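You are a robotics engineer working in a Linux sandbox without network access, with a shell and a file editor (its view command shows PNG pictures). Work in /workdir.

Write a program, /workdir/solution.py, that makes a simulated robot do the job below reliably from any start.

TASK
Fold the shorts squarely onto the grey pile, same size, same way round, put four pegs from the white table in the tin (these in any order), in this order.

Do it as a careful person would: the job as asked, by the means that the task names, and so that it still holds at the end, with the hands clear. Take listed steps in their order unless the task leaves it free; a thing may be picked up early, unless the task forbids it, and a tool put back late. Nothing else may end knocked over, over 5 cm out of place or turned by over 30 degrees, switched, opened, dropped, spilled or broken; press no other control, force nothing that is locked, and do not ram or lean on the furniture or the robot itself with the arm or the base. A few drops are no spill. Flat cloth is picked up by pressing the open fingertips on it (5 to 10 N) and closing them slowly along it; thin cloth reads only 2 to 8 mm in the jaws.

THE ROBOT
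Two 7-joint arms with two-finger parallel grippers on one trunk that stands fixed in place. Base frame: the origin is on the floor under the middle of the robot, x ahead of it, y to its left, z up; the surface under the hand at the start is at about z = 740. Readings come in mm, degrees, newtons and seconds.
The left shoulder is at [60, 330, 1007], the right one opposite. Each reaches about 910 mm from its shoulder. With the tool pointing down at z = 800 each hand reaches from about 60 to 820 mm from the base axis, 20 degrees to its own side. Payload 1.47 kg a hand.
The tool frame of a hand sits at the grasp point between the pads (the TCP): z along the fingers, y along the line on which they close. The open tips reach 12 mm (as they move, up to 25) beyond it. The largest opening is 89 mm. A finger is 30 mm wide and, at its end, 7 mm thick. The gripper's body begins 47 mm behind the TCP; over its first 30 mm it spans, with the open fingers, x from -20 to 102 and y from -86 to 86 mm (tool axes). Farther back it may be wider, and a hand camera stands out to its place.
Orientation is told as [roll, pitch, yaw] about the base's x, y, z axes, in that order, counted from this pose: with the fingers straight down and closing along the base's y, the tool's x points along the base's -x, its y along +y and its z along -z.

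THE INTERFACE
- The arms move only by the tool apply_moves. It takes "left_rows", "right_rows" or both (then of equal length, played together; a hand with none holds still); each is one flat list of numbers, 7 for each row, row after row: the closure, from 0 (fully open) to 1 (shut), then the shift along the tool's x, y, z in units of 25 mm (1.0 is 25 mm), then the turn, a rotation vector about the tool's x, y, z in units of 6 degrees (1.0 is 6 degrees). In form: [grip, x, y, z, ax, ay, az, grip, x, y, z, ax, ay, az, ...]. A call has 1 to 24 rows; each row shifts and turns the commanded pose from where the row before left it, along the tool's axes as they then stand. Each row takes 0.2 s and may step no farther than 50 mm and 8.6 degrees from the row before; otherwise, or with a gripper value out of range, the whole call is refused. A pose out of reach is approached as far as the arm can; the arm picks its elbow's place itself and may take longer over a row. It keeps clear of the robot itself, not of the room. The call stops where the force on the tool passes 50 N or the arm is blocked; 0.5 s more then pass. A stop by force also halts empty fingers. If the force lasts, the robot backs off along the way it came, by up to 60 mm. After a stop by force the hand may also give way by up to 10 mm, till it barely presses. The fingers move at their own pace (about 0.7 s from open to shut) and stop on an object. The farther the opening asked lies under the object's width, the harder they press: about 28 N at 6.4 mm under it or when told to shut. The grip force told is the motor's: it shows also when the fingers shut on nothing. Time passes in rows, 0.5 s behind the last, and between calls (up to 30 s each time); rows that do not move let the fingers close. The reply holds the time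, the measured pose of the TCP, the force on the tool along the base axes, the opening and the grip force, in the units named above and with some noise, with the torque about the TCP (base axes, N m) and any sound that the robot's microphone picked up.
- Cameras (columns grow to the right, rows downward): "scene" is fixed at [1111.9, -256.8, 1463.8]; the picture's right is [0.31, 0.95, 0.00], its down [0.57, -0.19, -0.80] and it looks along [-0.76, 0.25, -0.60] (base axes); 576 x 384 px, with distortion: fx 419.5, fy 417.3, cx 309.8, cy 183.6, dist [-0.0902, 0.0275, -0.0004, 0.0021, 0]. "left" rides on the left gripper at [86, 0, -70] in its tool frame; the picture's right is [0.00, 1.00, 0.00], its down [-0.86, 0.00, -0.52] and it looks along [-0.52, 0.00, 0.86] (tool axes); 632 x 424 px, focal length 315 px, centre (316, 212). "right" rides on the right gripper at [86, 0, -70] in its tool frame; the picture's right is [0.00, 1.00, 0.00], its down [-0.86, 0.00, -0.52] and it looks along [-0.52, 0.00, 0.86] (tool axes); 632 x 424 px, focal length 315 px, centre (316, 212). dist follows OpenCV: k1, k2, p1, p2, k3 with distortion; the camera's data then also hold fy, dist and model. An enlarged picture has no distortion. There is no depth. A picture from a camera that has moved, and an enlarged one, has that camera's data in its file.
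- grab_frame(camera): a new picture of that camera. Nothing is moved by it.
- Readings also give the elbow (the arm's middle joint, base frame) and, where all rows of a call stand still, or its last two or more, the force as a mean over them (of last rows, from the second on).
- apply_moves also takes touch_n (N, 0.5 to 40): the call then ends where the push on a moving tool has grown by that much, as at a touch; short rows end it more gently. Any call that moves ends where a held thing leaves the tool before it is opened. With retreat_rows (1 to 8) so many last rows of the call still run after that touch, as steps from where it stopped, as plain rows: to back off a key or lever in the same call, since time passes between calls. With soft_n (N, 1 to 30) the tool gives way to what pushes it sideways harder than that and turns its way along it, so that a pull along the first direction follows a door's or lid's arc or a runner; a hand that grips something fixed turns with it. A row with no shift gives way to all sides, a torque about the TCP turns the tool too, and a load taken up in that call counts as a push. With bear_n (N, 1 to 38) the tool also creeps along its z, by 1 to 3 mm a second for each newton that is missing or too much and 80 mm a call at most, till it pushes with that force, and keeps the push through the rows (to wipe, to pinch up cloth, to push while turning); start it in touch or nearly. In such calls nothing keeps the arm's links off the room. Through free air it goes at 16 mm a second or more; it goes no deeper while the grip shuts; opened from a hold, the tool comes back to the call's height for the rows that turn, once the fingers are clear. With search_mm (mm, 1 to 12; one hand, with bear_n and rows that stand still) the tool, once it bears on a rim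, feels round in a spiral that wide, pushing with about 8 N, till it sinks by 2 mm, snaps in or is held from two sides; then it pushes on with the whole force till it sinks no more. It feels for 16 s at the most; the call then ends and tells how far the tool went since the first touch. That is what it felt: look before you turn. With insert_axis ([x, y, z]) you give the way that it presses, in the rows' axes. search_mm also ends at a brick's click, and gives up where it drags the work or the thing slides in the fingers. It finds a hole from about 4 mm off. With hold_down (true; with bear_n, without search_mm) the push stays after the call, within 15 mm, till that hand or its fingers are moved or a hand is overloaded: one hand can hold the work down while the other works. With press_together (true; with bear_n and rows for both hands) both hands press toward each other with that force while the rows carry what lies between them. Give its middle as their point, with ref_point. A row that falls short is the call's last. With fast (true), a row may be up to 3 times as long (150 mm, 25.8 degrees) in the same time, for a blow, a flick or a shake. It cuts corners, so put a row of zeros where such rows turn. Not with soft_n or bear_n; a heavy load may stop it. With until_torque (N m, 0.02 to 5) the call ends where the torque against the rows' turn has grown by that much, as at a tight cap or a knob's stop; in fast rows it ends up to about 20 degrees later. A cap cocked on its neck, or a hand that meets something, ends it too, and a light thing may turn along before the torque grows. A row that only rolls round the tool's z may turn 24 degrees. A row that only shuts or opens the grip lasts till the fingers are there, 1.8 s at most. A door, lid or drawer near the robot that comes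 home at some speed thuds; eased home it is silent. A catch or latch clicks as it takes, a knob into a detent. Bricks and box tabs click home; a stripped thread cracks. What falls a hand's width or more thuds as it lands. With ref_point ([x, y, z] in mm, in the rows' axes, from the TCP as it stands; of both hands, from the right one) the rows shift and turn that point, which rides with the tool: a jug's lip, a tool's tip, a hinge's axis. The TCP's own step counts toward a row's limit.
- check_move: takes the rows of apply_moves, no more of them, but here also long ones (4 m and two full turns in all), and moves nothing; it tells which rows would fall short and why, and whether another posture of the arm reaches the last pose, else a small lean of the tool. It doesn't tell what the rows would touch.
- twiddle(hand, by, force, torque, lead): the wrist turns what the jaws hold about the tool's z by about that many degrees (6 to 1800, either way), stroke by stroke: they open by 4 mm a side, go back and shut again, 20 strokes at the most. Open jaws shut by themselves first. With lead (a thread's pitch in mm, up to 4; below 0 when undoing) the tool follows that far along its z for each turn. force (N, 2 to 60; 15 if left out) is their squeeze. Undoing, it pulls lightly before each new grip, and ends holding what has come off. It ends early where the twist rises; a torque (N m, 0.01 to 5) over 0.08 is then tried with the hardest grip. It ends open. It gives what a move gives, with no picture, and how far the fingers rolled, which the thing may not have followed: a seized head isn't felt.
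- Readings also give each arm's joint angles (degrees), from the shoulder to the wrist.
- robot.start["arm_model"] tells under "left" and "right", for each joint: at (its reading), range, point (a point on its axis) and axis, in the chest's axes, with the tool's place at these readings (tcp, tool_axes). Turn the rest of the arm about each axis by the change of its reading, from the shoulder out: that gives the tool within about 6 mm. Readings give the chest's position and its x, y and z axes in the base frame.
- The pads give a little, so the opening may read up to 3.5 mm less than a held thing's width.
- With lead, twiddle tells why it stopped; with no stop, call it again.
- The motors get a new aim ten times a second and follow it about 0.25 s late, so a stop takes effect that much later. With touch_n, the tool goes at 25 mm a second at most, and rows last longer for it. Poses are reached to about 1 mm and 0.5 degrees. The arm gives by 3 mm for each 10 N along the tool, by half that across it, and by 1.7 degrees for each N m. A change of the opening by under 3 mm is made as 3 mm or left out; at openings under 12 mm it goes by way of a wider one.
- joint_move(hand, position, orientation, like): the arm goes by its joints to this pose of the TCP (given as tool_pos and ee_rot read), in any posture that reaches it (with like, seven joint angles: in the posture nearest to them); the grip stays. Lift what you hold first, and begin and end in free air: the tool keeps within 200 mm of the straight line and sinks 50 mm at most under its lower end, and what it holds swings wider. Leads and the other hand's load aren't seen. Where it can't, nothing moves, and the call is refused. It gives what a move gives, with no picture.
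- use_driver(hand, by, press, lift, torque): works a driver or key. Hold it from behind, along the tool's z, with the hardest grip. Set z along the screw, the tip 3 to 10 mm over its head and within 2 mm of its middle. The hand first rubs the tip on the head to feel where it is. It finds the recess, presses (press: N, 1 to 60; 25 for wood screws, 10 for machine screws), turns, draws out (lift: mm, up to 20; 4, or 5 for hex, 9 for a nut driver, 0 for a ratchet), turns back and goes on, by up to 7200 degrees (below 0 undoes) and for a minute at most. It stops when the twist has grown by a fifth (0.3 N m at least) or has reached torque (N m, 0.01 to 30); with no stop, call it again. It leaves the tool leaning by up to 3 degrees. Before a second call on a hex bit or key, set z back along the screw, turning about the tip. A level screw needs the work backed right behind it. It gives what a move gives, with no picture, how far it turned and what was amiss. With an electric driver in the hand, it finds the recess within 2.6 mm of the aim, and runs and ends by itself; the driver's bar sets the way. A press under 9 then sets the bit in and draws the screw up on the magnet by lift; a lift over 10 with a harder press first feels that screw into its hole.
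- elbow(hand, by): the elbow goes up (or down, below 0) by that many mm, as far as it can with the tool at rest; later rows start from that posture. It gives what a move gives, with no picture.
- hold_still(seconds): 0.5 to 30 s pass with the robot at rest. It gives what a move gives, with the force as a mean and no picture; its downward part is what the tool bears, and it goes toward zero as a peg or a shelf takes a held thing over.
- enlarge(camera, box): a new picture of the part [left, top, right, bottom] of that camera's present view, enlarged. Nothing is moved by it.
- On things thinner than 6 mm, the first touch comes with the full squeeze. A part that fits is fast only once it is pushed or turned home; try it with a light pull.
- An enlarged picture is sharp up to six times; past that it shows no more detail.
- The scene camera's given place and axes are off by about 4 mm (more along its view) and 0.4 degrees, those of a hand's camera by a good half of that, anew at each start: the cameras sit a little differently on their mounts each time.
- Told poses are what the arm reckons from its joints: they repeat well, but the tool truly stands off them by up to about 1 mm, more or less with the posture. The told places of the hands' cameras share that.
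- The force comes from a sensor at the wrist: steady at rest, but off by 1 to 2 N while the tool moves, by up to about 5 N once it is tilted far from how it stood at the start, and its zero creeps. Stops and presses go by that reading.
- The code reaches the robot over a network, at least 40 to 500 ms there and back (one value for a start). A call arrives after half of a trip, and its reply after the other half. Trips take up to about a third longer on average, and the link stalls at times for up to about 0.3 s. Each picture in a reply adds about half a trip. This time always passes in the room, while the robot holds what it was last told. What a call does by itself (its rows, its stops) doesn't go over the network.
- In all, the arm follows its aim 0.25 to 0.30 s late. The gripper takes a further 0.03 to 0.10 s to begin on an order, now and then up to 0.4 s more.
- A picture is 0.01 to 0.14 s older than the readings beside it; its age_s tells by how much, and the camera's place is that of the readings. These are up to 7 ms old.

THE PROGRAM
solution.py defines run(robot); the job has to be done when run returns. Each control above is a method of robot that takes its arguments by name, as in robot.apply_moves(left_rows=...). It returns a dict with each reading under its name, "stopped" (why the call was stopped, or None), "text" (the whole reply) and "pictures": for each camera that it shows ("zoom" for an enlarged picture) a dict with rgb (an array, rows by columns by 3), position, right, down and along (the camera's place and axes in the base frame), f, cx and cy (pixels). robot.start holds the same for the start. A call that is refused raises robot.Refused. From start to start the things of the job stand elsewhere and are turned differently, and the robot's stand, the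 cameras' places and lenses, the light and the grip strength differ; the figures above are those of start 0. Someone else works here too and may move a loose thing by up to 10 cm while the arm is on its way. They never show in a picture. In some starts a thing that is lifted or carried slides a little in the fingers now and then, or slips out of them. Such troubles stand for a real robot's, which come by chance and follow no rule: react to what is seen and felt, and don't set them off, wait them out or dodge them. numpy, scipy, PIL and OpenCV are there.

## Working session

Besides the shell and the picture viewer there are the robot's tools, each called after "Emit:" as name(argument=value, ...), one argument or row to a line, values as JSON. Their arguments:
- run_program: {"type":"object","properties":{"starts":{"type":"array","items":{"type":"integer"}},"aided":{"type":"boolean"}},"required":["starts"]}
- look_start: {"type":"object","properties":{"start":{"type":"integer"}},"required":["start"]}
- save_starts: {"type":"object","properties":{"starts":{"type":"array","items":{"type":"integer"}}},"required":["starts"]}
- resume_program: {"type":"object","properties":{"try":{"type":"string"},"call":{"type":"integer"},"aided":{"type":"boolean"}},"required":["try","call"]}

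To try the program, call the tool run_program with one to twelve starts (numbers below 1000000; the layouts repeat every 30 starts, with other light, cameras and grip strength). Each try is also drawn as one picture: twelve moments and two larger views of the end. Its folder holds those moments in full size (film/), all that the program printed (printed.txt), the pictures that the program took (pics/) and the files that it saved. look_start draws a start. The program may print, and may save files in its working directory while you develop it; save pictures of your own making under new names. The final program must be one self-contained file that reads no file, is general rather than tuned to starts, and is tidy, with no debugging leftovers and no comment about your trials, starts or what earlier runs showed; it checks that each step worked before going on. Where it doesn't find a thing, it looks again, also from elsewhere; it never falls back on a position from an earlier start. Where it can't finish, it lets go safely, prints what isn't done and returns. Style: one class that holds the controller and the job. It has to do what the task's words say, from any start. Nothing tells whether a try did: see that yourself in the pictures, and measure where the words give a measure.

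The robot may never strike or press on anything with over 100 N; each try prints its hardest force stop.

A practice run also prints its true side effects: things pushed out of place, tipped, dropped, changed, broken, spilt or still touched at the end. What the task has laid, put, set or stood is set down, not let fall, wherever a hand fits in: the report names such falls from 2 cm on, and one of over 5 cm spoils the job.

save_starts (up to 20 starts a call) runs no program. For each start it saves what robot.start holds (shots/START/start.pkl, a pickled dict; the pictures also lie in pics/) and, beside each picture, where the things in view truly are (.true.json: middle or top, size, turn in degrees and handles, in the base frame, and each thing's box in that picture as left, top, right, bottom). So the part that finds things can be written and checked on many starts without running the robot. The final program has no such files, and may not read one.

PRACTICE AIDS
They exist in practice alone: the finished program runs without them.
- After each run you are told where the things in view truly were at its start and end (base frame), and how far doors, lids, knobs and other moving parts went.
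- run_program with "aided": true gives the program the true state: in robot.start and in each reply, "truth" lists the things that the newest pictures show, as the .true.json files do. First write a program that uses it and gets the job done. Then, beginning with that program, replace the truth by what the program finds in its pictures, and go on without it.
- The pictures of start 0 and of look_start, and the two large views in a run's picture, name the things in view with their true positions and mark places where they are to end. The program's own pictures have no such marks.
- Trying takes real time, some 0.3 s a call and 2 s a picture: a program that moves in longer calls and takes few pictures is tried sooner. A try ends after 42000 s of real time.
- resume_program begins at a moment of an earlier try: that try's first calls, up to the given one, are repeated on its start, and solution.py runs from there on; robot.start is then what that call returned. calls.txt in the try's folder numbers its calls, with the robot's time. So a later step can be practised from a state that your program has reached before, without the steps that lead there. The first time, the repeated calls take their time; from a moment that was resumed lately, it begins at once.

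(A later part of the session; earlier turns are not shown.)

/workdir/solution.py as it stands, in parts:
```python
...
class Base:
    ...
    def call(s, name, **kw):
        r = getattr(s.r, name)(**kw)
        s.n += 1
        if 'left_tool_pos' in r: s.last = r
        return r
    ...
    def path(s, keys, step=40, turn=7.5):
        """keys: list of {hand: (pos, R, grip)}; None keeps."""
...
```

View /workdir/tmp/a.png

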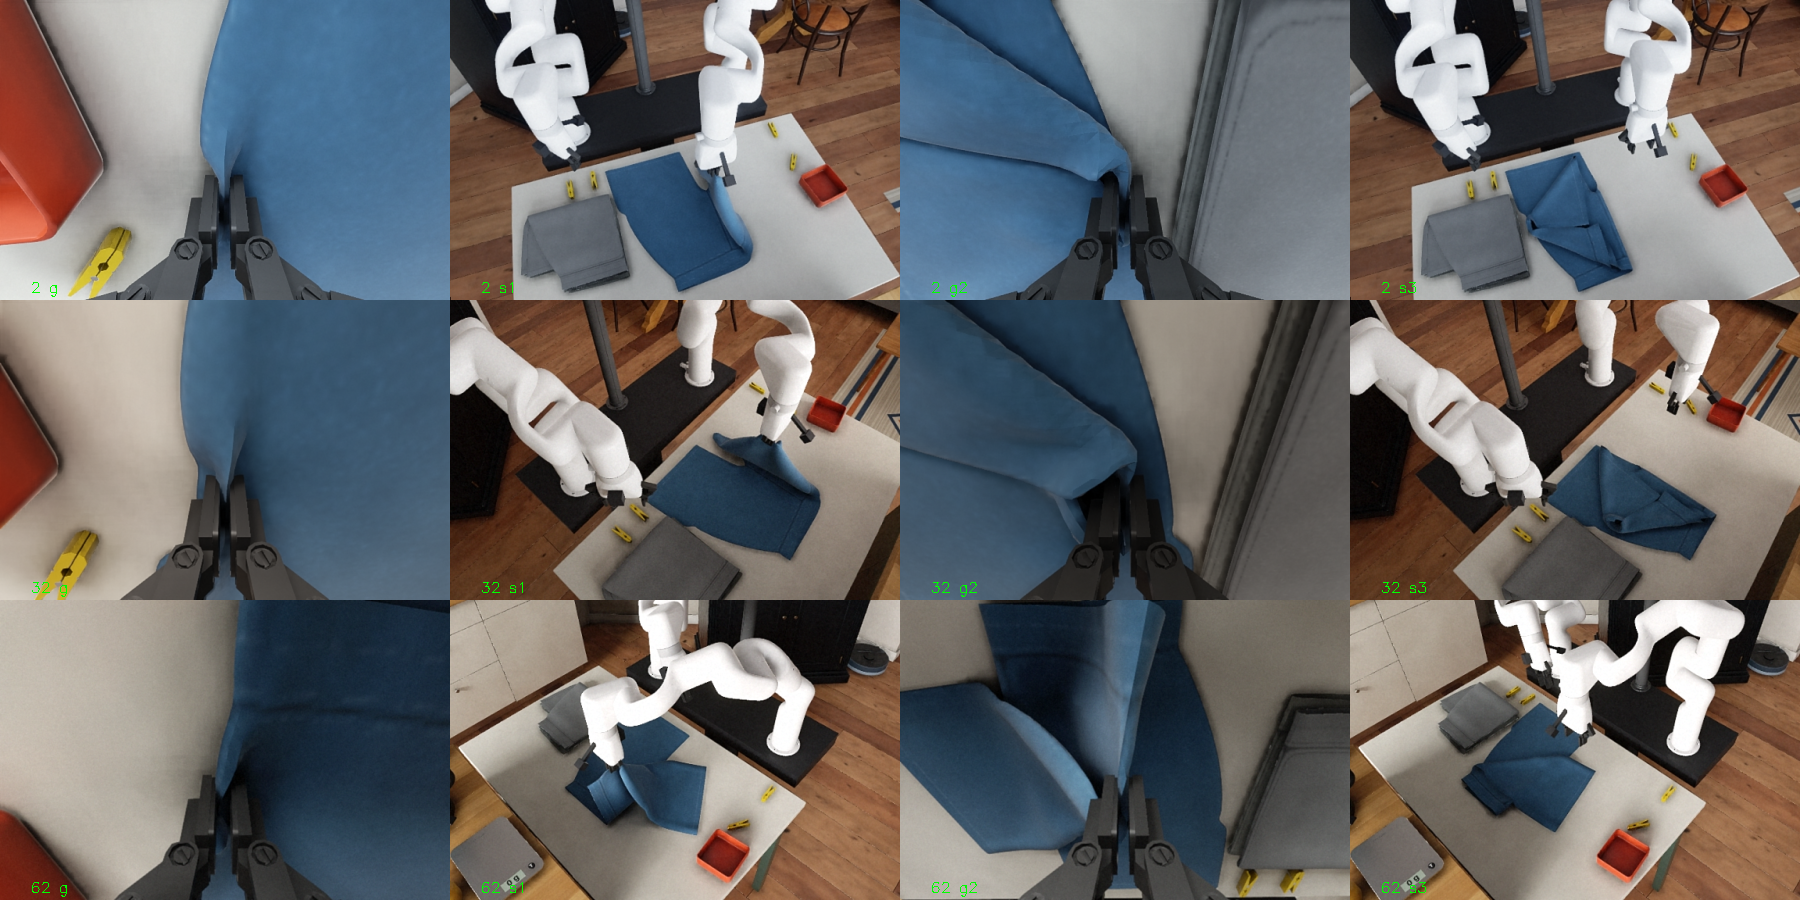

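```bash
cd /workdir; cat > dev/base.py <<'E'
import math, pickle, time, json
import cv2
import numpy as np
from scipy.spatial.transform import Rotation as Rot

R0 = np.diag([-1.0, 1.0, -1.0])
SH = {'left': np.array([60., 330, 1007]), 'right': np.array([60., -330, 1007])}
def rot(roll=0, pitch=0, yaw=0):
    return Rot.from_euler('xyz', [roll, pitch, yaw], degrees=True).as_matrix() @ R0
def aim(az, tilt=0, spin=0):
    """tool leaning toward azimuth az by tilt, camera on that side, then spun about its own axis (ccw from above)"""
    return Rot.from_euler('zyz', [180+spin, -tilt, az], degrees=True).as_matrix() @ R0
def rpy(R): return [float(v) for v in Rot.from_matrix(R @ R0).as_euler('xyz', degrees=True)]
def G(gap): return 1-gap/89
def unit(az): return np.array([math.cos(math.radians(az)), math.sin(math.radians(az)), 0])
def tipoff(R):
    return 25*R[:,2] - 12*np.clip(R[2,0]/0.17,-1,1)*R[:,0]
def at(tip, R, g=None): return (np.array(tip,float)-tipoff(R), R, g)
def W(a): return float(np.interp(a,[0,155,180,230,280,330,380,430,480],[316,301,290,280,269,252,230,202,197]))

class Arm:
    def __init__(s,start,h):
        m=start['arm_model'][h]; c=np.array(start['chest position']); s.h=h
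        s.q0=np.array(m['at']); s.rng=np.array(m['range']); s.pt=np.array(m['point'])+c; s.ax=np.array(m['axis']); s.ax/=np.linalg.norm(s.ax,axis=1)[:,None]
        s.tcp=np.array(m['tcp'])+c; s.R=np.array(m['tool_axes']).T
    def fk(s,q):
        R=np.eye(3); t=np.zeros(3); P=[];A=[]
        for i in range(7):
            p=R@s.pt[i]+t; a=R@s.ax[i]; P.append(p);A.append(a)
            Q=Rot.from_rotvec(a*np.radians(q[i]-s.q0[i])).as_matrix(); R=Q@R; t=Q@(t-p)+p
        return R@s.tcp+t, R@s.R, np.array(P), np.array(A)
def like(h,p,R):
    d=np.array(p)-SH[h]; az=math.degrees(math.atan2(d[1],d[0])); sg=1 if h=='right' else -1
    x=R[:,0]-R[:,2]*0; z=R[:,2]
    k=np.cross(z,[0,0,-1.]); n=np.linalg.norm(k)
    if n>1e-6: x=Rot.from_rotvec(k/n*math.acos(np.clip(-z[2],-1,1))).apply(x)
    sp=(math.degrees(math.atan2(x[1],x[0]))-az+180)%360-180
    return [sg*az,25,0,90,0,75,-sg*sp]
def need_tilt(h,tip,az,margin=15,spin=0,lo=0):
    for t in range(lo,86,2):
        p,R,_=at(tip,aim(az,t,spin))
        c=p-247*R[:,2]; z=R[:,2]; d=SH[h]-c; d-=z*(d@z); w=c+76*d/np.linalg.norm(d)
        if np.linalg.norm(w-SH[h])<649-margin: return t
    return 85

class Base:
    def __init__(s, robot):
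        s.r = robot
        s.last = robot.start
        s.grip = {h: 0.0 if s.last[h+'_finger_gap']>80 else (1.0 if s.last[h+'_finger_gap']<12 else 1-s.last[h+'_finger_gap']/89) for h in ('left','right')}
        s.n = 0
        s.f = open('log.txt','w')
    def log(s,*a): print(*a,file=s.f,flush=True)
    def pos(s, h): return np.array(s.last[h+'_tool_pos'], float)
    def ori(s, h): return rot(*s.last[h+'_ee_rot'])
    def tip(s,h): return s.pos(h)+tipoff(s.ori(h))
    def say(s, tag, hands):
        l = s.last
        s.log(f"[{s.n}] {tag} t={l['time']:.1f}", l['stopped'] or '', *[f"| {h[0]} tip={np.round(s.tip(h)).astype(int)} f={l[h+'_ft_force']} gap={l[h+'_finger_gap']} gf={l[h+'_grip_force']} q={np.round(l[h+'_joint angles']).astype(int)}" for h in hands], *[f'!! {k}: {v}' for k,v in l.items() if 'reach' in k or 'sound' in k or 'heard' in k])
    def call(s, name, **kw):
        r = getattr(s.r, name)(**kw)
        s.n += 1
        if 'left_tool_pos' in r: s.last = r
        return r
    def jm(s,h,p,R,g=None,tag='jm'):
        try: s.call('joint_move',hand=h,position=[float(v) for v in p],orientation=rpy(R),like=like(h,p,R))
        except s.r.Refused as e: s.n+=1; s.log('REFUSED',h,p,e); return False
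        s.say(tag,[h]); return True
    def rows(s, h, way):
        p, R = s.pos(h), s.ori(h)
        out = []
        for q, Q, g in way:
            d = R.T @ (q - p) / 25
            w = Rot.from_matrix(R.T @ Q).as_rotvec(degrees=True) / 6
            out += [float(np.clip(g,0,1)), *map(float, d), *map(float, w)]
            p, R = q, Q
        return out
    def go(s, *keys, step=40, turn=7.5, tag='', **kw):
        hands = [h for h in ('left','right') if any(h in k for k in keys)]
        cur = {h: (s.pos(h), s.ori(h), s.grip[h]) for h in hands}
        ways = {h: [] for h in hands}
        for k in keys:
            tg = {}
            n = k.get('n', 1)
            for h in hands:
                p, R, g = (list(k.get(h, (None,)))+[None]*3)[:3]
                p0, Q0, g0 = cur[h]
                tg[h] = (p0 if p is None else np.array(p, float), Q0 if R is None else R, g0 if g is None else g)
                n = max(n, math.ceil(np.linalg.norm(tg[h][0]-p0)/step), math.ceil(np.degrees(Rot.from_matrix(Q0.T@tg[h][1]).magnitude())/turn))
            for h in hands:
                p0, Q0, g0 = cur[h]; p, R, g = tg[h]
                w = Rot.from_matrix(Q0.T@R).as_rotvec()
                for i in range(1, n+1):
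                    a = i/n
                    ways[h].append((p0+(p-p0)*a, Q0@Rot.from_rotvec(w*a).as_matrix(), g0+(g-g0)*a))
                cur[h] = tg[h]
        rows = {h: s.rows(h, w) for h, w in ways.items()}
        n = len(ways[hands[0]])
        for i in range(0, n, 24):
            r = s.call('apply_moves', **{h+'_rows': rows[h][7*i:7*i+168] for h in hands}, **kw)
            for h, w in ways.items(): s.grip[h] = w[i:i+24][-1][2]
            s.say(tag,hands)
            if r['stopped'] or any('reach' in k for k in r): break
        return r
    def pic(s, cam, name):
        r = s.call('grab_frame', camera=cam)
        p = r['pictures'][cam]
        pickle.dump((p, r.get('truth')), open(name+'.pkl', 'wb'))
        if r.get('truth'):
            for S in r['truth']:
                if S['name']=='blue shorts' and cam=='scene': s.log('   ',name,*[f'{k}={np.array(S[k]).astype(int).tolist()}' for k in ('own_corners','neck','top_z')])
                if S['name']=='tin' and cam=='scene': s.log('    tin',S['centre'],S['yaw'],S['tilt'])
        return r
def named(t,n): return [x for x in t if x['name']==n]
E
cat > dev/e4.py <<'E'
def pinch(b, specs, gap=45, force=7):
    """specs: hand -> (inner fingertip place on the cloth, R, outward unit vector)"""
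    b.go({h:at(np.array(p)+u*gap/2+[0,0,4],R,G(gap)) for h,(p,R,u) in specs.items()},tag='down')
    b.go({**{h:(None,) for h in specs},'n':4}, bear_n=force, tag='bear')
    b.go({**{h:(b.pos(h)-u*(gap/2-3),None,1.0) for h,(p,R,u) in specs.items()},'n':8},{**{h:(None,) for h in specs},'n':1}, bear_n=force, tag='close')

def free_tin(b,tin,xh,yc,mode):
    c=np.array(tin['centre'])
    p=np.array([c[0]-57,c[1]-15,762]); R=aim(0,0,90)
    b.jm('left',*at(p+[0,0,70],R))
    hold=np.array([xh+120,yc+90,743]); d=hold-SH['right']; az=math.degrees(math.atan2(d[1],d[0])); RR=aim(az,need_tilt('right',hold,az))
    b.jm('right',*at(hold+[0,0,40],RR))
    b.go({'left':at(p+[0,0,40],R,G(30)),'right':at(hold+[0,0,20],RR,G(45))},{'left':at(p,R,G(30)),'right':at(hold+[0,0,4],RR)})
    b.go({'left':(None,None,1.0)},tag='grip tin')
    b.go({'right':(None,),'n':5},bear_n=12,hold_down=True,tag='hold')
    b.pic('left','t0')
    for k in range(3):
        b.go({'left':(b.pos('left')+np.array(mode)/3,),'n':2},tag='pull')
    b.pic('left','t1'); b.pic('scene','t2')
    b.go({'left':(b.pos('left')-[0,0,mode[2]],),'n':2},{'left':(None,None,G(30))},tag='open')
    b.go({'left':(b.pos('left')+[0,0,80],),'right':(b.pos('right')+[0,0,60],)})

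def fold1(b,xh,yc,v):
    aF,aN=v.get('aF',400),v.get('aN',50)
    wF,wN=W(aF)-52,W(aN)-50
    P={'left':np.array([xh+aF-15,yc+wF,743]),'right':np.array([xh+aN+10,yc+wN,743])}
    AZ={'left':-25,'right':v.get('azN',40)}
    U={'left':unit(AZ['left']+90),'right':unit(AZ['right']+90)}
    T0={h:need_tilt(h,P[h]+U[h]*22,AZ[h]) for h in P}
    over=v.get('over',10)
    E={h:np.array([P[h][0],2*yc-P[h][1]-over,757]) for h in P}
    T1={'left':need_tilt('left',E['left'],-30,20),'right':30}
    AZ1={'left':-30,'right':40}
    b.log('tilts',T0,T1)
    b.jm('left',*at(P['left']+U['left']*22+[0,0,50],aim(AZ['left'],T0['left'])))
    b.jm('right',*at(P['right']+U['right']*22+[0,0,50],aim(AZ['right'],T0['right'])))
    pinch(b,{h:(P[h],aim(AZ[h],T0[h]),U[h]) for h in P})
    b.pic('left','gl'); b.pic('right','gr')
    def arc(h,t):
        s=(1-math.cos(t))/2; w=P[h][1]-yc
        p=P[h]+(E[h]-P[h])*s+[0,0,0.75*w*math.sin(t)]
        az=AZ[h]+(AZ1[h]-AZ[h])*s
        k=min(1,t/2.2)
        return at(p,aim(az,T0[h]+(T1[h]-T0[h])*k+(12*math.sin(t) if h=='left' else 0)))
    b.go(*[{h:arc(h,t) for h in P} for t in np.radians(np.arange(7.5,181,7.5))],step=48,turn=8.4, tag='flip')
    b.pic('scene','f1')
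    b.go({h:(None,None,G(45)) for h in P},{h:(b.pos(h)+[0,-15,30],) for h in P},{h:(b.pos(h)+[0,-15,90],) for h in P},step=30,tag='open')
    b.go({'left':at([xh+150,yc+100,1000],aim(-30,20)),'right':at([xh+100,yc-250,950],aim(20,20))})
    return b.pic('scene','f2')

def drape(b,S,pile,v):
    own=np.array(S['own_corners']); xw=(own[2,0]+own[3,0])/2; ye=S['neck'][1]
    off=v.get('off',120); gap=v.get('gap',50); m=v['mode']
    if m=='edge': p=np.array([xw-gap+8,ye-off,746]); spin=-90; u=unit(0); L=480-gap+8
    if m=='pleat': p=np.array([xw-gap-10,ye-off,746]); spin=-90; u=unit(0); L=480-gap-10
    if m=='perp': p=np.array([xw-25,ye-off+gap/2,746]); spin=0; u=unit(-90); L=455
    t0=need_tilt('right',p+u*gap/2,0,8,spin) if m=='perp' else 0
    R=aim(0,t0,spin)
    b.jm('right',*at(p+u*gap/2+[0,0,50],R))
    b.pic('right','w0')
    pinch(b,{'right':(p,R,u)},gap,v.get('force',8))
    b.pic('right','w1')
    tp=b.tip('right'); xh=xw-480
    keys=[]
    for s in np.linspace(0.08,1,14):
        z=(L+70)*s; x=tp[0]-(tp[0]-xh-170)*s**1.5
        keys.append({'right':at([x,tp[1],746+z],aim(0,t0+(45-t0)*s,spin))})
    pc=np.array(pile['centre']); xn=pc[0]-135; xf=pc[0]+135; yg=pc[1]+155-off; zp=774
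    xhem=xn+200
    keys.append({'right':at([xhem,yg,zp+L+40],aim(0,45,spin))})
    b.go(*keys[:-1],{'n':1},step=48,tag='lift')
    b.go({**keys[-1],'n':14},{'n':5},tag='over')
    b.pic('scene','h1')
    b.go({'left':at([xhem+50,pc[1]+480,1000],aim(-100,45))},tag='look'); b.pic('left','h2')
    b.go({'right':at([xhem,yg,zp+L+5],aim(0,45,spin))},{'right':at([xn+10,yg,zp+L-190],aim(0,25,spin))},{'right':at([xn+10,yg,zp+L-225],aim(0,20,spin))},step=25,tag='legs')
    b.pic('scene','h3'); b.pic('left','h4')
    end=np.array([xf-(480-L)+5,yg,zp+18]); t1=need_tilt('right',end,0,10,spin)
    b.go({'right':at(end+[-20,0,45],aim(0,t1+4,spin))},{'right':at(end,aim(0,t1,spin))},step=25,tag='waist')
    b.pic('left','h5')
    b.go({'right':(None,None,G(gap))},{'right':(b.pos('right')+[0,0,60],aim(0,t1+10,spin))},{'right':at([pc[0]+20,pc[1],1020],aim(0,-15))},tag='open')
    b.pic('right','e1'); b.pic('left','e2'); b.pic('scene','e3')

def run(robot):
    b = Base(robot); t0=time.time()
    st,v=VAR[tuple(robot.start['left_tool_pos'][:2])]; b.log(st,v)
    T=robot.start['truth']; S=named(T,'blue shorts')[0]; yc=S['neck'][1]; xh=S['neck'][0]-480
    if 'tin' in v: free_tin(b,named(T,'tin')[0],xh,yc,v['tin'])
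    r=fold1(b,xh,yc,v)
    if 'mode' in v:
        pile=max(named(T,'folded grey shorts')+named(r['truth'],'folded grey shorts') or [{'centre':v.get('pile')}],key=lambda p:p['centre'][2])
        drape(b,named(r['truth'],'blue shorts')[0],pile,v)
    print('wall', time.time()-t0)
E
cat > dev/mk.py <<'E'
import pickle,sys
def build(parts,variants):
    V={}
    for s,v in variants.items():
        d=pickle.load(open(f'/workdir/shots/{s}/start.pkl','rb')); V[tuple(d['left_tool_pos'][:2])]=(s,v)
    src=''.join(open('/workdir/dev/'+p).read()+'\n' for p in parts)+'VAR='+repr(V)+'\n'
    compile(src,'solution.py','exec'); open('/workdir/solution.py','w').write(src); print(list(variants))
E
python3 - <<'E'
import sys; sys.path.insert(0,'dev')
from mk import *
build(['base.py','e4.py'],{
 2:dict(mode='perp'),
 32:dict(mode='edge',pile=[516,-395,765]),
 9:dict(tin=[0,27,0],mode='edge'),
 39:dict(tin=[0,24,18],mode='pleat',pile=[479,-458,764]),
 14:dict(tin=[-15,24,0],mode='pleat',gap=70,pile=[470,-400,764]),
 27:dict(mode='perp',gap=60),
 16:dict(mode='perp',off=100),
 13:dict(),
 21:dict(),
})
exec(open('dev/base.py').read())
print(aim(0,30).round(2), aim(0,0,90).round(2), like('right',[500,0,800],aim(0,0,-90)), like('left',[500,330,800],aim(0,0,90)))
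st=pickle.load(open('shots/2/start.pkl','rb'))
for h in ['left','right']:
  A=Arm(st,h); print(A.fk(like(h,[500,0,800],aim(0,0,90)))[1].round(2))
E
```

```text
[2, 32, 9, 39, 14, 27, 16, 13, 21]
[[ 0.87 -0.    0.5 ]
 [-0.   -1.    0.  ]
 [ 0.5  -0.   -0.87]] [[ 0.  1.  0.]
 [ 1. -0.  0.]
 [ 0.  0. -1.]] [36.86989764584402, 25, 0, 90, 0, 75, 126.86989764584403] [-0.0, 25, 0, 90, 0, 75, 90.0]
[[ 0.01  0.99 -0.14]
 [ 0.99  0.01  0.1 ]
 [ 0.1  -0.14 -0.98]]
[[-0.01  0.99 -0.14]
 [ 0.99 -0.01 -0.1 ]
 [-0.1  -0.14 -0.98]]
```

Emit:
run_program(
  starts=[2,32,9,39,14,27,16,13,21],
  aided=true,
)

```text
start 2: the program ran to its end; ended at 54 s after 32 calls; force stops 0; side effects: none; picture: runs/006_start2/film.png
truly, at the start (base frame, mm): blue shorts middle [513.0, 70.0, 742.0], its own corners (two of the hem, then the upper outer ends) [[275.0, 388.0, 745.0], [275.0, -247.0, 746.0], [755.0, -129.0, 746.0], [754.0, 265.0, 750.0]], the middle of its top edge [755.0, 70.0, 742.0], 100% lying open; peg middle [294.0, 421.0, 748.0], turned 174.0 degrees; peg tin top [583.0, 462.0, 744.0], turned -173.0 degrees; peg middle [314.0, -371.0, 748.0], turned -177.0 degrees; peg middle [302.0, -287.0, 748.0], turned -1.0 degrees; peg middle [454.0, 421.0, 748.0], turned 144.0 degrees; tin middle [583.0, 462.0, 762.0], turned -173.0 degrees; folded grey shorts middle [516.0, -395.0, 765.0], turned -89.0 degrees; folded grey shorts middle [522.0, -389.0, 749.0], turned -91.0 degrees
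truly, at the end (base frame, mm): blue shorts middle [501.0, -333.0, 797.0], its own corners (two of the hem, then the upper outer ends) [[585.0, -395.0, 773.0], [630.0, -304.0, 782.0], [660.0, -375.0, 775.0], [643.0, -429.0, 782.0]], the middle of its top edge [596.0, -391.0, 776.0], 17% lying open; peg middle [294.0, 421.0, 748.0], turned 174.0 degrees; peg tin top [583.0, 462.0, 744.0], turned -173.0 degrees; peg middle [314.0, -371.0, 748.0], turned -177.0 degrees; peg middle [302.0, -287.0, 748.0], turned -1.0 degrees; folded grey shorts middle [533.0, -387.0, 764.0], turned -96.0 degrees; folded grey shorts middle [539.0, -381.0, 748.0], turned -98.0 degrees
wall 1416.2503793239594

start 32: the program ran to its end; ended at 64 s after 32 calls; force stops 0; side effects: none; picture: runs/006_start32/film.png
truly, at the start (base frame, mm): blue shorts middle [513.0, 70.0, 742.0], its own corners (two of the hem, then the upper outer ends) [[275.0, 388.0, 745.0], [275.0, -248.0, 746.0], [755.0, -129.0, 746.0], [754.0, 265.0, 750.0]], the middle of its top edge [755.0, 70.0, 742.0], 100% lying open; peg middle [294.0, 421.0, 748.0], turned 174.0 degrees; peg tin top [583.0, 462.0, 744.0], turned -173.0 degrees; peg middle [314.0, -371.0, 748.0], turned -177.0 degrees; peg middle [302.0, -287.0, 748.0], turned -1.0 degrees; peg middle [454.0, 421.0, 748.0], turned 144.0 degrees; tin middle [583.0, 462.0, 762.0], turned -173.0 degrees
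truly, at the end (base frame, mm): blue shorts middle [504.0, -322.0, 792.0], its own corners (two of the hem, then the upper outer ends) [[566.0, -382.0, 773.0], [403.0, -229.0, 741.0], [476.0, -437.0, 779.0], [623.0, -438.0, 799.0]], the middle of its top edge [551.0, -367.0, 785.0], 22% lying open; peg middle [294.0, 421.0, 748.0], turned 174.0 degrees; peg middle [314.0, -371.0, 748.0], turned -177.0 degrees; peg middle [302.0, -287.0, 748.0], turned -1.0 degrees; peg middle [454.0, 421.0, 748.0], turned 144.0 degrees; folded grey shorts middle [516.0, -395.0, 764.0], turned -89.0 degrees; folded grey shorts middle [522.0, -389.0, 748.0], turned -91.0 degrees; kitchen scale tare button middle [1005.0, 166.0, 919.0], slid to -0.0 (shut 0.0, open 2.0); kitchen scale middle [1060.0, 80.0, 909.0], turned 180.0 degrees
truly, parts that move: kitchen scale tare button slides from 0 (shut) to 2 (open) mm: -0 at the start, -0 to -0 on the way, -0 at the end
wall 1477.9877016544342

start 9: the program ran to its end; ended at 70 s after 45 calls; force stops 0; side effects: peg tin was pushed out of place; picture: runs/006_start9/film.png
truly, at the start (base frame, mm): blue shorts middle [463.0, 20.0, 742.0], its own corners (two of the hem, then the upper outer ends) [[225.0, 338.0, 744.0], [225.0, -298.0, 745.0], [705.0, -179.0, 746.0], [704.0, 215.0, 750.0]], the middle of its top edge [705.0, 20.0, 742.0], 100% lying open; peg middle [307.0, 365.0, 748.0], turned 8.0 degrees; peg tin top [460.0, 377.0, 744.0], turned -90.0 degrees; peg middle [270.0, -313.0, 748.0], turned 3.0 degrees; peg middle [242.0, -418.0, 748.0], turned -178.0 degrees; peg middle [297.0, 442.0, 748.0], turned -34.0 degrees; tin middle [460.0, 377.0, 763.0], turned -90.0 degrees; folded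 grey shorts middle [479.0, -458.0, 764.0], turned -89.0 degrees; folded grey shorts middle [484.0, -452.0, 748.0], turned -92.0 degrees
truly, at the end (base frame, mm): blue shorts middle [591.0, -363.0, 794.0], its own corners (two of the hem, then the upper outer ends) [[540.0, -400.0, 774.0], [421.0, -233.0, 743.0], [720.0, -470.0, 755.0], [541.0, -408.0, 871.0]], the middle of its top edge [606.0, -430.0, 825.0], 18% lying open; peg middle [307.0, 365.0, 748.0], turned 8.0 degrees; peg middle [270.0, -313.0, 748.0], turned 3.0 degrees; peg middle [242.0, -418.0, 748.0], turned -178.0 degrees; peg middle [297.0, 442.0, 748.0], turned -34.0 degrees; tin middle [580.0, -412.0, 812.0], turned 11.0 degrees; folded grey shorts middle [479.0, -458.0, 764.0], turned -89.0 degrees; folded grey shorts middle [484.0, -452.0, 748.0], turned -92.0 degrees; kitchen scale tare button middle [955.0, 116.0, 919.0], slid to -0.0 (shut 0.0, open 2.0); kitchen scale middle [1010.0, 30.0, 909.0], turned -180.0 degrees
truly, parts that move: kitchen scale tare button slides from 0 (shut) to 2 (open) mm: -0 at the start, -0 to -0 on the way, -0 at the end
wall 1606.9680817127228

start 39: the program ran to its end; ended at 72 s after 45 calls; force stops 0; side effects: peg tin was pushed out of place; picture: runs/006_start39/film.png
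truly, at the start (base frame, mm): blue shorts middle [463.0, 20.0, 742.0], its own corners (two of the hem, then the upper outer ends) [[225.0, 338.0, 745.0], [225.0, -298.0, 745.0], [705.0, -179.0, 746.0], [704.0, 215.0, 750.0]], the middle of its top edge [705.0, 20.0, 742.0], 100% lying open; peg middle [307.0, 365.0, 748.0], turned 8.0 degrees; peg tin top [460.0, 377.0, 744.0], turned -90.0 degrees; peg middle [270.0, -313.0, 748.0], turned 3.0 degrees; peg middle [242.0, -418.0, 748.0], turned -178.0 degrees; peg middle [297.0, 442.0, 748.0], turned -34.0 degrees; tin middle [460.0, 377.0, 763.0], turned -90.0 degrees
truly, at the end (base frame, mm): blue shorts middle [603.0, -382.0, 790.0], its own corners (two of the hem, then the upper outer ends) [[623.0, -497.0, 784.0], [392.0, -259.0, 741.0], [695.0, -541.0, 754.0], [573.0, -417.0, 833.0]], the middle of its top edge [635.0, -482.0, 845.0], 23% lying open; peg middle [307.0, 365.0, 748.0], turned 8.0 degrees; peg middle [270.0, -313.0, 748.0], turned 3.0 degrees; peg middle [242.0, -418.0, 748.0], turned -178.0 degrees; peg middle [297.0, 442.0, 748.0], turned -34.0 degrees; tin middle [570.0, -400.0, 813.0], turned 38.0 degrees; folded grey shorts middle [479.0, -459.0, 764.0], turned -89.0 degrees; folded grey shorts middle [484.0, -452.0, 748.0], turned -92.0 degrees
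wall 1686.4824104309082

start 14: the program ran to its end; ended at 76 s after 45 calls; force stops 1, the hardest at 56 N; side effects: peg tin tipped; peg tin was pushed out of place; picture: runs/006_start14/film.png
truly, at the start (base frame, mm): blue shorts middle [463.0, 70.0, 742.0], its own corners (two of the hem, then the upper outer ends) [[225.0, 388.0, 745.0], [225.0, -248.0, 745.0], [705.0, -128.0, 746.0], [704.0, 265.0, 750.0]], the middle of its top edge [705.0, 70.0, 742.0], 100% lying open; peg middle [247.0, -280.0, 748.0], turned -13.0 degrees; peg tin top [460.0, 427.0, 744.0], turned -90.0 degrees; peg middle [211.0, 457.0, 748.0], turned 98.0 degrees; peg middle [239.0, -461.0, 748.0], turned 45.0 degrees; peg middle [293.0, 405.0, 748.0], turned -178.0 degrees; tin middle [460.0, 427.0, 763.0], turned -90.0 degrees
truly, at the end (base frame, mm): blue shorts middle [478.0, -376.0, 818.0], its own corners (two of the hem, then the upper outer ends) [[539.0, -477.0, 774.0], [520.0, -499.0, 773.0], [510.0, -382.0, 821.0], [577.0, -338.0, 825.0]], the middle of its top edge [525.0, -311.0, 773.0], 21% lying open; peg middle [247.0, -280.0, 748.0], turned -13.0 degrees; peg tin top [440.0, -376.0, 813.0], turned 180.0 degrees; peg middle [239.0, -461.0, 748.0], turned 45.0 degrees; peg middle [293.0, 405.0, 748.0], turned -178.0 degrees; folded grey shorts middle [477.0, -402.0, 764.0], turned -88.0 degrees; folded grey shorts middle [482.0, -395.0, 748.0], turned -91.0 degrees
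wall 1775.5011365413666

start 27: the program ran to its end; ended at 53 s after 32 calls; force stops 0; side effects: none; picture: runs/006_start27/film.png
truly, at the start (base frame, mm): blue shorts middle [463.0, 170.0, 742.0], its own corners (two of the hem, then the upper outer ends) [[225.0, 488.0, 743.0], [226.0, -148.0, 744.0], [705.0, -29.0, 745.0], [704.0, 366.0, 749.0]], the middle of its top edge [705.0, 170.0, 742.0], 100% lying open; peg middle [248.0, -421.0, 748.0], turned -104.0 degrees; peg tin top [534.0, 558.0, 744.0], turned 92.0 degrees; peg middle [229.0, -214.0, 748.0], turned 75.0 degrees; peg middle [371.0, 526.0, 748.0], turned 158.0 degrees; peg middle [236.0, 530.0, 748.0], turned 41.0 degrees; tin middle [534.0, 558.0, 762.0], turned 92.0 degrees; folded grey shorts middle [466.0, -296.0, 765.0], turned -89.0 degrees; folded grey shorts middle [472.0, -289.0, 749.0], turned -91.0 degrees
truly, at the end (base frame, mm): blue shorts middle [455.0, -245.0, 795.0], its own corners (two of the hem, then the upper outer ends) [[488.0, -61.0, 742.0], [487.0, -333.0, 773.0], [597.0, -321.0, 774.0], [466.0, -344.0, 785.0]], the middle of its top edge [504.0, -300.0, 801.0], 23% lying open; peg middle [248.0, -421.0, 748.0], turned -104.0 degrees; peg tin top [534.0, 558.0, 744.0], turned 92.0 degrees; peg middle [229.0, -214.0, 748.0], turned 75.0 degrees; peg middle [371.0, 526.0, 748.0], turned 158.0 degrees; peg middle [236.0, 530.0, 748.0], turned 41.0 degrees; folded grey shorts middle [477.0, -290.0, 764.0], turned -93.0 degrees; folded grey shorts middle [483.0, -285.0, 748.0], turned -96.0 degrees; kitchen scale tare button middle [955.0, 266.0, 919.0], slid to -0.0 (shut 0.0, open 2.0); kitchen scale middle [1010.0, 180.0, 909.0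], turned 180.0 degrees
truly, parts that move: kitchen scale tare button slides from 0 (shut) to 2 (open) mm: -0 at the start, -0 to -0 on the way, -0 at the end; kettle switch turns from 0 (shut) to 14 (open) degrees: -0 at the start, -0 to -0 on the way, -0 at the end
wall 1040.2291839122772

start 16: the program ran to its end; ended at 65 s after 32 calls; force stops 0; side effects: none; picture: runs/006_start16/film.png
truly, at the start (base frame, mm): blue shorts middle [613.0, 20.0, 742.0], its own corners (two of the hem, then the upper outer ends) [[375.0, 338.0, 745.0], [375.0, -298.0, 745.0], [855.0, -179.0, 746.0], [854.0, 215.0, 750.0]], the middle of its top edge [855.0, 20.0, 742.0], 100% lying open; peg middle [368.0, 390.0, 748.0], turned 48.0 degrees; peg tin top [612.0, 418.0, 744.0], turned -86.0 degrees; peg middle [387.0, -317.0, 748.0], turned -5.0 degrees; peg middle [467.0, -353.0, 748.0], turned -74.0 degrees; peg middle [464.0, 357.0, 748.0], turned -13.0 degrees; tin middle [612.0, 418.0, 762.0], turned -86.0 degrees; folded grey shorts middle [645.0, -452.0, 764.0], turned -90.0 degrees; folded grey shorts middle [650.0, -446.0, 748.0], turned -93.0 degrees
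truly, at the end (base frame, mm): blue shorts middle [647.0, -380.0, 795.0], its own corners (two of the hem, then the upper outer ends) [[659.0, -432.0, 775.0], [666.0, -289.0, 741.0], [610.0, -485.0, 790.0], [681.0, -418.0, 821.0]], the middle of its top edge [693.0, -441.0, 814.0], 25% lying open; peg middle [368.0, 390.0, 748.0], turned 48.0 degrees; peg middle [387.0, -317.0, 748.0], turned -5.0 degrees; peg middle [467.0, -353.0, 748.0], turned -74.0 degrees; peg middle [464.0, 357.0, 748.0], turned -13.0 degrees; folded grey shorts middle [645.0, -452.0, 764.0], turned -90.0 degrees; folded grey shorts middle [650.0, -446.0, 748.0], turned -93.0 degrees
wall 1427.7984189987183

start 13: the program ran to its end; ended at 27 s after 12 calls; force stops 0; side effects: none; picture: runs/006_start13/film.png
truly, at the start (base frame, mm): blue shorts middle [513.0, -30.0, 742.0], its own corners (two of the hem, then the upper outer ends) [[275.0, 288.0, 744.0], [275.0, -348.0, 745.0], [755.0, -229.0, 746.0], [754.0, 166.0, 750.0]], the middle of its top edge [755.0, -30.0, 742.0], 100% lying open; peg middle [272.0, 363.0, 748.0], turned 27.0 degrees; peg tin top [510.0, 327.0, 744.0], turned -90.0 degrees; peg middle [308.0, -391.0, 748.0], turned 180.0 degrees; peg middle [360.0, 322.0, 748.0], turned -20.0 degrees; peg middle [262.0, -527.0, 748.0], turned -62.0 degrees; folded grey shorts middle [529.0, -502.0, 764.0], turned -91.0 degrees; folded grey shorts middle [535.0, -496.0, 748.0], turned -93.0 degrees; tin middle [510.0, 327.0, 763.0], turned -90.0 degrees
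truly, at the end (base frame, mm): blue shorts middle [518.0, -185.0, 747.0], its own corners (two of the hem, then the upper outer ends) [[317.0, -282.0, 748.0], [279.0, -342.0, 742.0], [754.0, -224.0, 743.0], [733.0, -249.0, 789.0]], the middle of its top edge [755.0, -78.0, 763.0], 47% lying open; peg middle [272.0, 363.0, 748.0], turned 27.0 degrees; peg tin top [419.0, -138.0, 753.0], turned -39.0 degrees; peg middle [308.0, -391.0, 748.0], turned 180.0 degrees; peg middle [360.0, 322.0, 748.0], turned -20.0 degrees; peg middle [262.0, -527.0, 748.0], turned -62.0 degrees; tin middle [419.0, -138.0, 771.0], turned -39.0 degrees; folded grey shorts middle [529.0, -502.0, 764.0], turned -91.0 degrees; folded grey shorts middle [535.0, -496.0, 748.0], turned -93.0 degrees
truly, parts that move: kitchen scale tare button slides from 0 (shut) to 2 (open) mm: -0 at the start, -0 to -0 on the way, -0 at the end; kettle switch turns from 0 (shut) to 14 (open) degrees: -0 at the start, -0 to -0 on the way, -0 at the end
wall 604.3306646347046

start 21: the program ran to its end; ended at 26 s after 12 calls; force stops 0; side effects: none; picture: runs/006_start21/film.png
truly, at the start (base frame, mm): blue shorts middle [563.0, 120.0, 742.0], its own corners (two of the hem, then the upper outer ends) [[325.0, 438.0, 745.0], [325.0, -197.0, 745.0], [805.0, -78.0, 746.0], [804.0, 315.0, 750.0]], the middle of its top edge [805.0, 120.0, 742.0], 100% lying open; peg middle [340.0, 475.0, 748.0], turned -171.0 degrees; peg tin top [560.0, 477.0, 744.0], turned -90.0 degrees; peg middle [344.0, -335.0, 748.0], turned 162.0 degrees; peg middle [447.0, 535.0, 748.0], turned 72.0 degrees; peg middle [374.0, -242.0, 748.0], turned -11.0 degrees; tin middle [560.0, 477.0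, 763.0], turned -90.0 degrees; folded grey shorts middle [588.0, -355.0, 764.0], turned -87.0 degrees; folded grey shorts middle [593.0, -348.0, 748.0], turned -90.0 degrees
truly, at the end (base frame, mm): blue shorts middle [567.0, -43.0, 747.0], its own corners (two of the hem, then the upper outer ends) [[339.0, -132.0, 751.0], [326.0, -190.0, 742.0], [804.0, -75.0, 742.0], [795.0, -125.0, 766.0]], the middle of its top edge [804.0, 67.0, 762.0], 46% lying open; peg middle [340.0, 475.0, 748.0], turned -171.0 degrees; peg tin top [473.0, -8.0, 752.0], turned -41.0 degrees; peg middle [344.0, -335.0, 748.0], turned 162.0 degrees; peg middle [447.0, 535.0, 748.0], turned 72.0 degrees; peg middle [374.0, -242.0, 748.0], turned -11.0 degrees; tin middle [473.0, -9.0, 771.0], turned -41.0 degrees; folded grey shorts middle [588.0, -355.0, 764.0], turned -87.0 degrees; folded grey shorts middle [593.0, -348.0, 748.0], turned -90.0 degrees
wall 541.3588719367981
```

```bash
cd /workdir; grep -A1 "tin\|pull\|hold" runs/006_start9/log.txt | head -14 | cut -c1-200; grep "pull" runs/006_start{39,14}/log.txt | cut -c1-160; python3 dev/show.py 006 t0 t1 t2 only=9,39,14
```

```text
9 {'tin': [0, 27, 0], 'mode': 'edge'}
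[1] jm t=5.3  | l tip=[403 362 832] f=[0.2, 0.0, 0.2] gap=88.8 gf=0.1 q=[-15 -14  10 152   4  43  82]
--
[4] grip tin t=11.2  | l tip=[403 362 762] f=[0.0, 0.2, -0.1] gap=2.8 gf=25.5 q=[-16  -2  11 154   2  28  83]
[5] hold t=13.4  | r tip=[346 113 740] f=[0.1, 0.2, 9.1] gap=44.8 gf=0.3 q=[ 39  29  18 115 -14  37  10]
[7] pull t=14.5  | l tip=[403 371 761] f=[0.0, -2.1, 0.0] gap=2.8 gf=24.9 q=[-17  -2  10 154   2  28  82]
[8] pull t=15.5  | l tip=[403 378 762] f=[-0.9, -4.5, -0.2] gap=2.8 gf=25.5 q=[-17  -2   9 154   2  28  80]
[9] pull t=16.5  | l tip=[402 387 762] f=[-1.0, -6.7, 0.1] gap=2.8 gf=24.8 q=[-18  -2   8 154   2  28  78]
    t2 own_corners=[[235, 338, 744], [230, -285, 744], [694, -162, 745], [699, 229, 749]] neck=[696, 37, 742] top_z=757
    tin [462.0, 401.0, 763.0] -90.0 0
[12] open t=18.1  | l tip=[403 389 762] f=[0.2, 0.0, 0.1] gap=30.0 gf=0.1 q=[-18  -2   8 154   1  28  80]
--
    tin [350.0, -50.0, 793.0] -33.0 23
[23] open t=35.2  | l tip=[ 606 -150  904] f=[0.1, 0.0, 0.0] gap=44.4 gf=0.1 q=[ 30  46  20  63 -21  59  22] | r tip=[ 288 -219  959] f=[-0.1, 0.4, -0.2] gap=44.4 gf=0.1 q=[  76 -101  -36  168  -52   
runs/006_start39/log.txt:[7] pull t=14.6  | l tip=[402 370 768] f=[0.0, -2.1, -1.1] gap=2.7 gf=24.9 q=[-17  -3  10 154   2  29  82]
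runs/006_start39/log.txt:[8] pull t=15.7  | l tip=[402 377 774] f=[-0.5, -4.4, -1.4] gap=2.7 gf=24.8 q=[-17  -4  10 154   2  30  80]
runs/006_start39/log.txt:[9] pull t=16.7  | l tip=[402 384 779] f=[-1.2, -5.9, -1.6] gap=2.7 gf=24.4 q=[-18  -5   9 154   2  32  79]
runs/006_start14/log.txt:[7] pull t=12.5  | l tip=[398 420 762] f=[0.4, -2.2, 0.0] gap=2.9 gf=25.5 q=[-22  -1   8 153   0  28  75]
runs/006_start14/log.txt:[8] pull t=13.7  | l tip=[393 426 761] f=[0.0, -3.9, 0.0] gap=2.9 gf=24.6 q=[-23  -2   7 154   1  28  74]
runs/006_start14/log.txt:[9] pull t=14.8  | l tip=[388 435 761] f=[0.1, -5.4, -0.2] gap=2.9 gf=25.0 q=[-24  -2   6 155   1  28  72]
```

View /workdir/tmp/a.png

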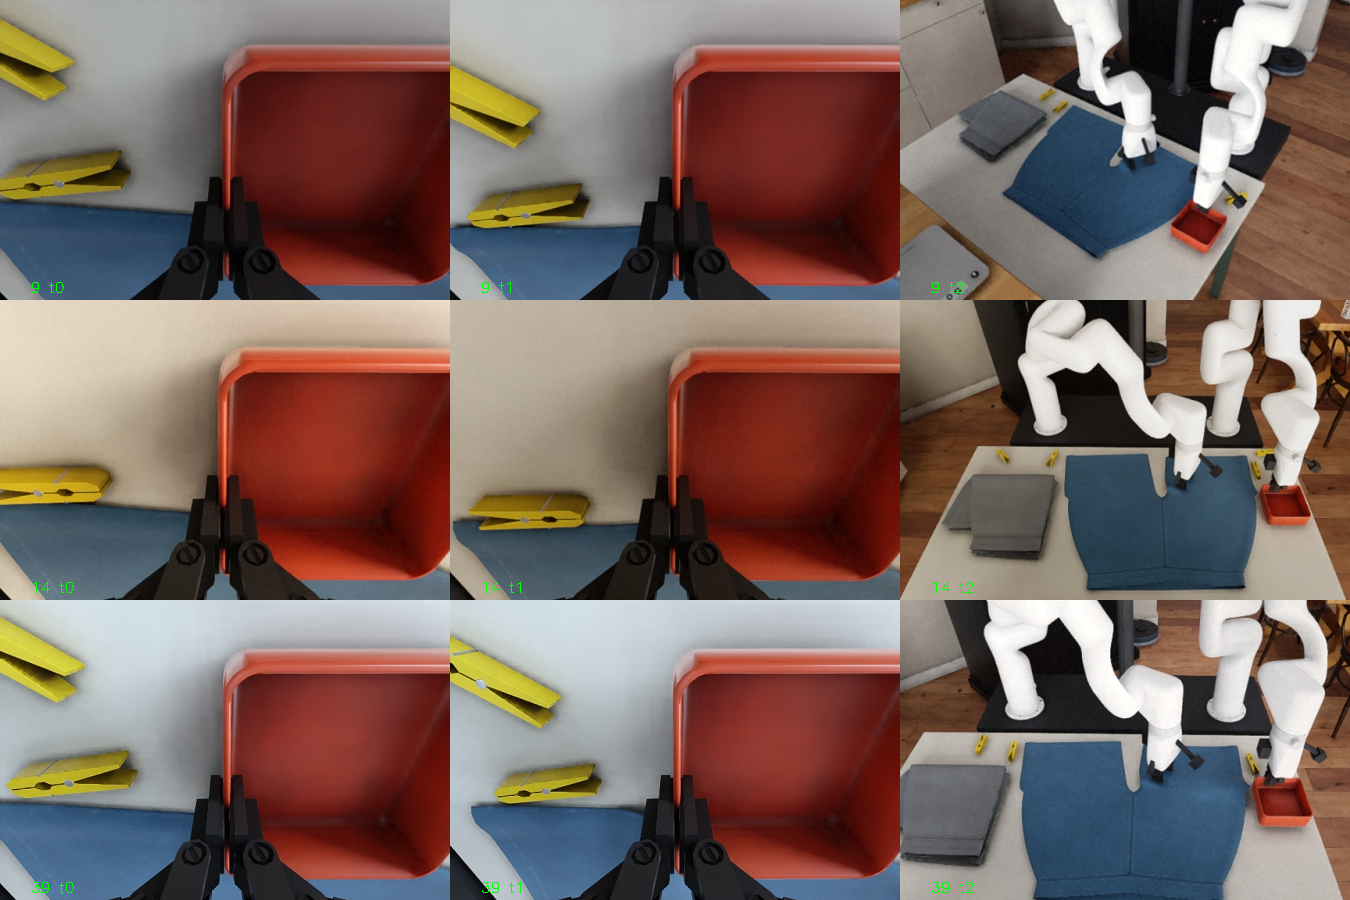

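```bash
cd /workdir; python3 dev/show.py 006 gr o:f2 w1 h2 e1 only=2,32,27,16,21 h=260; grep "!!\|REFUSED\|f2\|close\|tilts" runs/006_start{2,32,27,16,21}/log.txt | sed 's/q=\[[^]]*\]//g; s/runs.006_start//; s/.log.txt//' | cut -c1-220
```

```text
2:tilts {'left': 0, 'right': 6} {'left': 12, 'right': 30}
2:[5] close t=13.5  | l tip=[663 241 742] f=[0.4, 1.2, 6.5] gap=3.8 gf=27.7  | r tip=[334 336 743] f=[-0.3, 1.5, 6.9] gap=3.5 gf=27.7 
2:    f2 own_corners=[[296, -163, 754], [276, -245, 743], [755, -126, 743], [737, -184, 766]] neck=[754, 8, 762] top_z=770
2:[17] close t=32.3  | r tip=[722 -91 748] f=[-3.0, -3.0, 10.0] gap=10.5 gf=27.7 
32:tilts {'left': 0, 'right': 6} {'left': 12, 'right': 30}
32:[5] close t=14.8  | l tip=[663 241 742] f=[-0.1, 1.1, 6.1] gap=4.1 gf=20.4  | r tip=[334 336 743] f=[-1.0, 1.1, 7.0] gap=5.9 gf=1.7 
32:    f2 own_corners=[[294, -165, 751], [276, -245, 743], [755, -127, 743], [739, -178, 768]] neck=[754, 14, 762] top_z=770
32:[17] close t=37.8  | r tip=[ 712 -106  746] f=[2.5, 0.0, 7.5] gap=7.6 gf=6.2 
27:tilts {'left': 0, 'right': 32} {'left': 0, 'right': 30}
27:REFUSED right [268.50584027 446.04000735 820.56023357] it found no way there; nothing moved
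27:[3] down t=9.7  | l tip=[619 357 747] f=[0.0, 0.1, 0.2] gap=44.1 gf=0.0  | r tip=[279 428 759] f=[-0.5, 0.0, 0.2] gap=44.7 gf=0.1  !! right hand out of reach, approached as far as the arm can: row 19 (row 19: the arm 
27:[5] close t=13.7  | l tip=[613 341 742] f=[0.6, 1.6, 5.9] gap=6.1 gf=4.4  | r tip=[299 425 744] f=[-2.5, 0.1, 7.3] gap=2.0 gf=22.9 
27:[8] flip t=15.4  | l tip=[608 322 786] f=[-0.6, 0.4, -0.5] gap=5.2 gf=2.3  | r tip=[287 413 800] f=[0.7, -0.1, -0.1] gap=2.0 gf=22.7  !! right hand out of reach, approached as far as the arm can: row 3 (row 3: the arm
27:[10] open t=17.1  | l tip=[608 315 801] f=[0.2, -0.1, 0.0] gap=45.2 gf=0.0  | r tip=[286 411 804] f=[-0.2, 0.0, -0.4] gap=44.7 gf=0.0  !! right hand out of reach, approached as far as the arm can: row 2 (row 2: the ar
27:    f2 own_corners=[[245, 477, 741], [225, -143, 745], [705, -26, 745], [696, 367, 748]] neck=[706, 173, 742] top_z=757
27:[17] close t=29.4  | r tip=[676  77 744] f=[0.8, -1.1, 7.3] gap=11.3 gf=14.8  !! right hand out of reach, approached as far as the arm can: row 7 (row 7: the arm is stretched; short by 0.0 mm and 0.0 degrees)
16:tilts {'left': 4, 'right': 6} {'left': 44, 'right': 30}
16:REFUSED right [424.47811621 301.05134188 818.63430853] it found no way there; nothing moved
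16:[3] down t=10.3  | l tip=[769 207 747] f=[0.4, 0.0, -0.1] gap=44.8 gf=0.0  | r tip=[422 276 758] f=[0.0, 0.1, -0.1] gap=45.2 gf=0.1  !! right hand out of reach, approached as far as the arm can: row 19 (row 19: the ar
16:[5] close t=14.6  | l tip=[763 191 743] f=[0.7, 2.2, 7.0] gap=4.0 gf=28.3  | r tip=[436 266 741] f=[-1.1, 2.5, 6.7] gap=2.1 gf=28.2 
16:    f2 own_corners=[[399, -232, 753], [380, -295, 743], [858, -172, 744], [817, -221, 780]] neck=[849, -57, 761] top_z=785
16:[17] close t=37.8  | r tip=[ 819 -135  744] f=[-0.4, -2.1, 7.5] gap=8.4 gf=26.1 
16:[22] look t=50.9  | l tip=[ 733   39 1001] f=[0.1, -1.3, 0.6] gap=44.8 gf=0.0  !! left hand out of reach, approached as far as the arm can: row 9 (row 9: the arm is stretched; short by 5.0 mm and 1.0 degrees)
16:[29] open t=63.3  | r tip=[ 689 -439  983] f=[-0.3, 0.2, -0.2] gap=50.0 gf=0.0  !! right hand out of reach, approached as far as the arm can: row 8 (row 8: the arm is stretched; short by 11.0 mm and 2.0 degrees)
21:tilts {'left': 0, 'right': 26} {'left': 14, 'right': 30}
21:[5] close t=13.6  | l tip=[714 292 742] f=[0.8, 1.8, 6.1] gap=4.0 gf=22.7  | r tip=[387 390 742] f=[-0.9, 0.6, 7.2] gap=3.1 gf=22.9 
21:    f2 own_corners=[[339, -132, 751], [326, -190, 742], [804, -75, 742], [795, -125, 766]] neck=[804, 67, 762] top_z=774
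```

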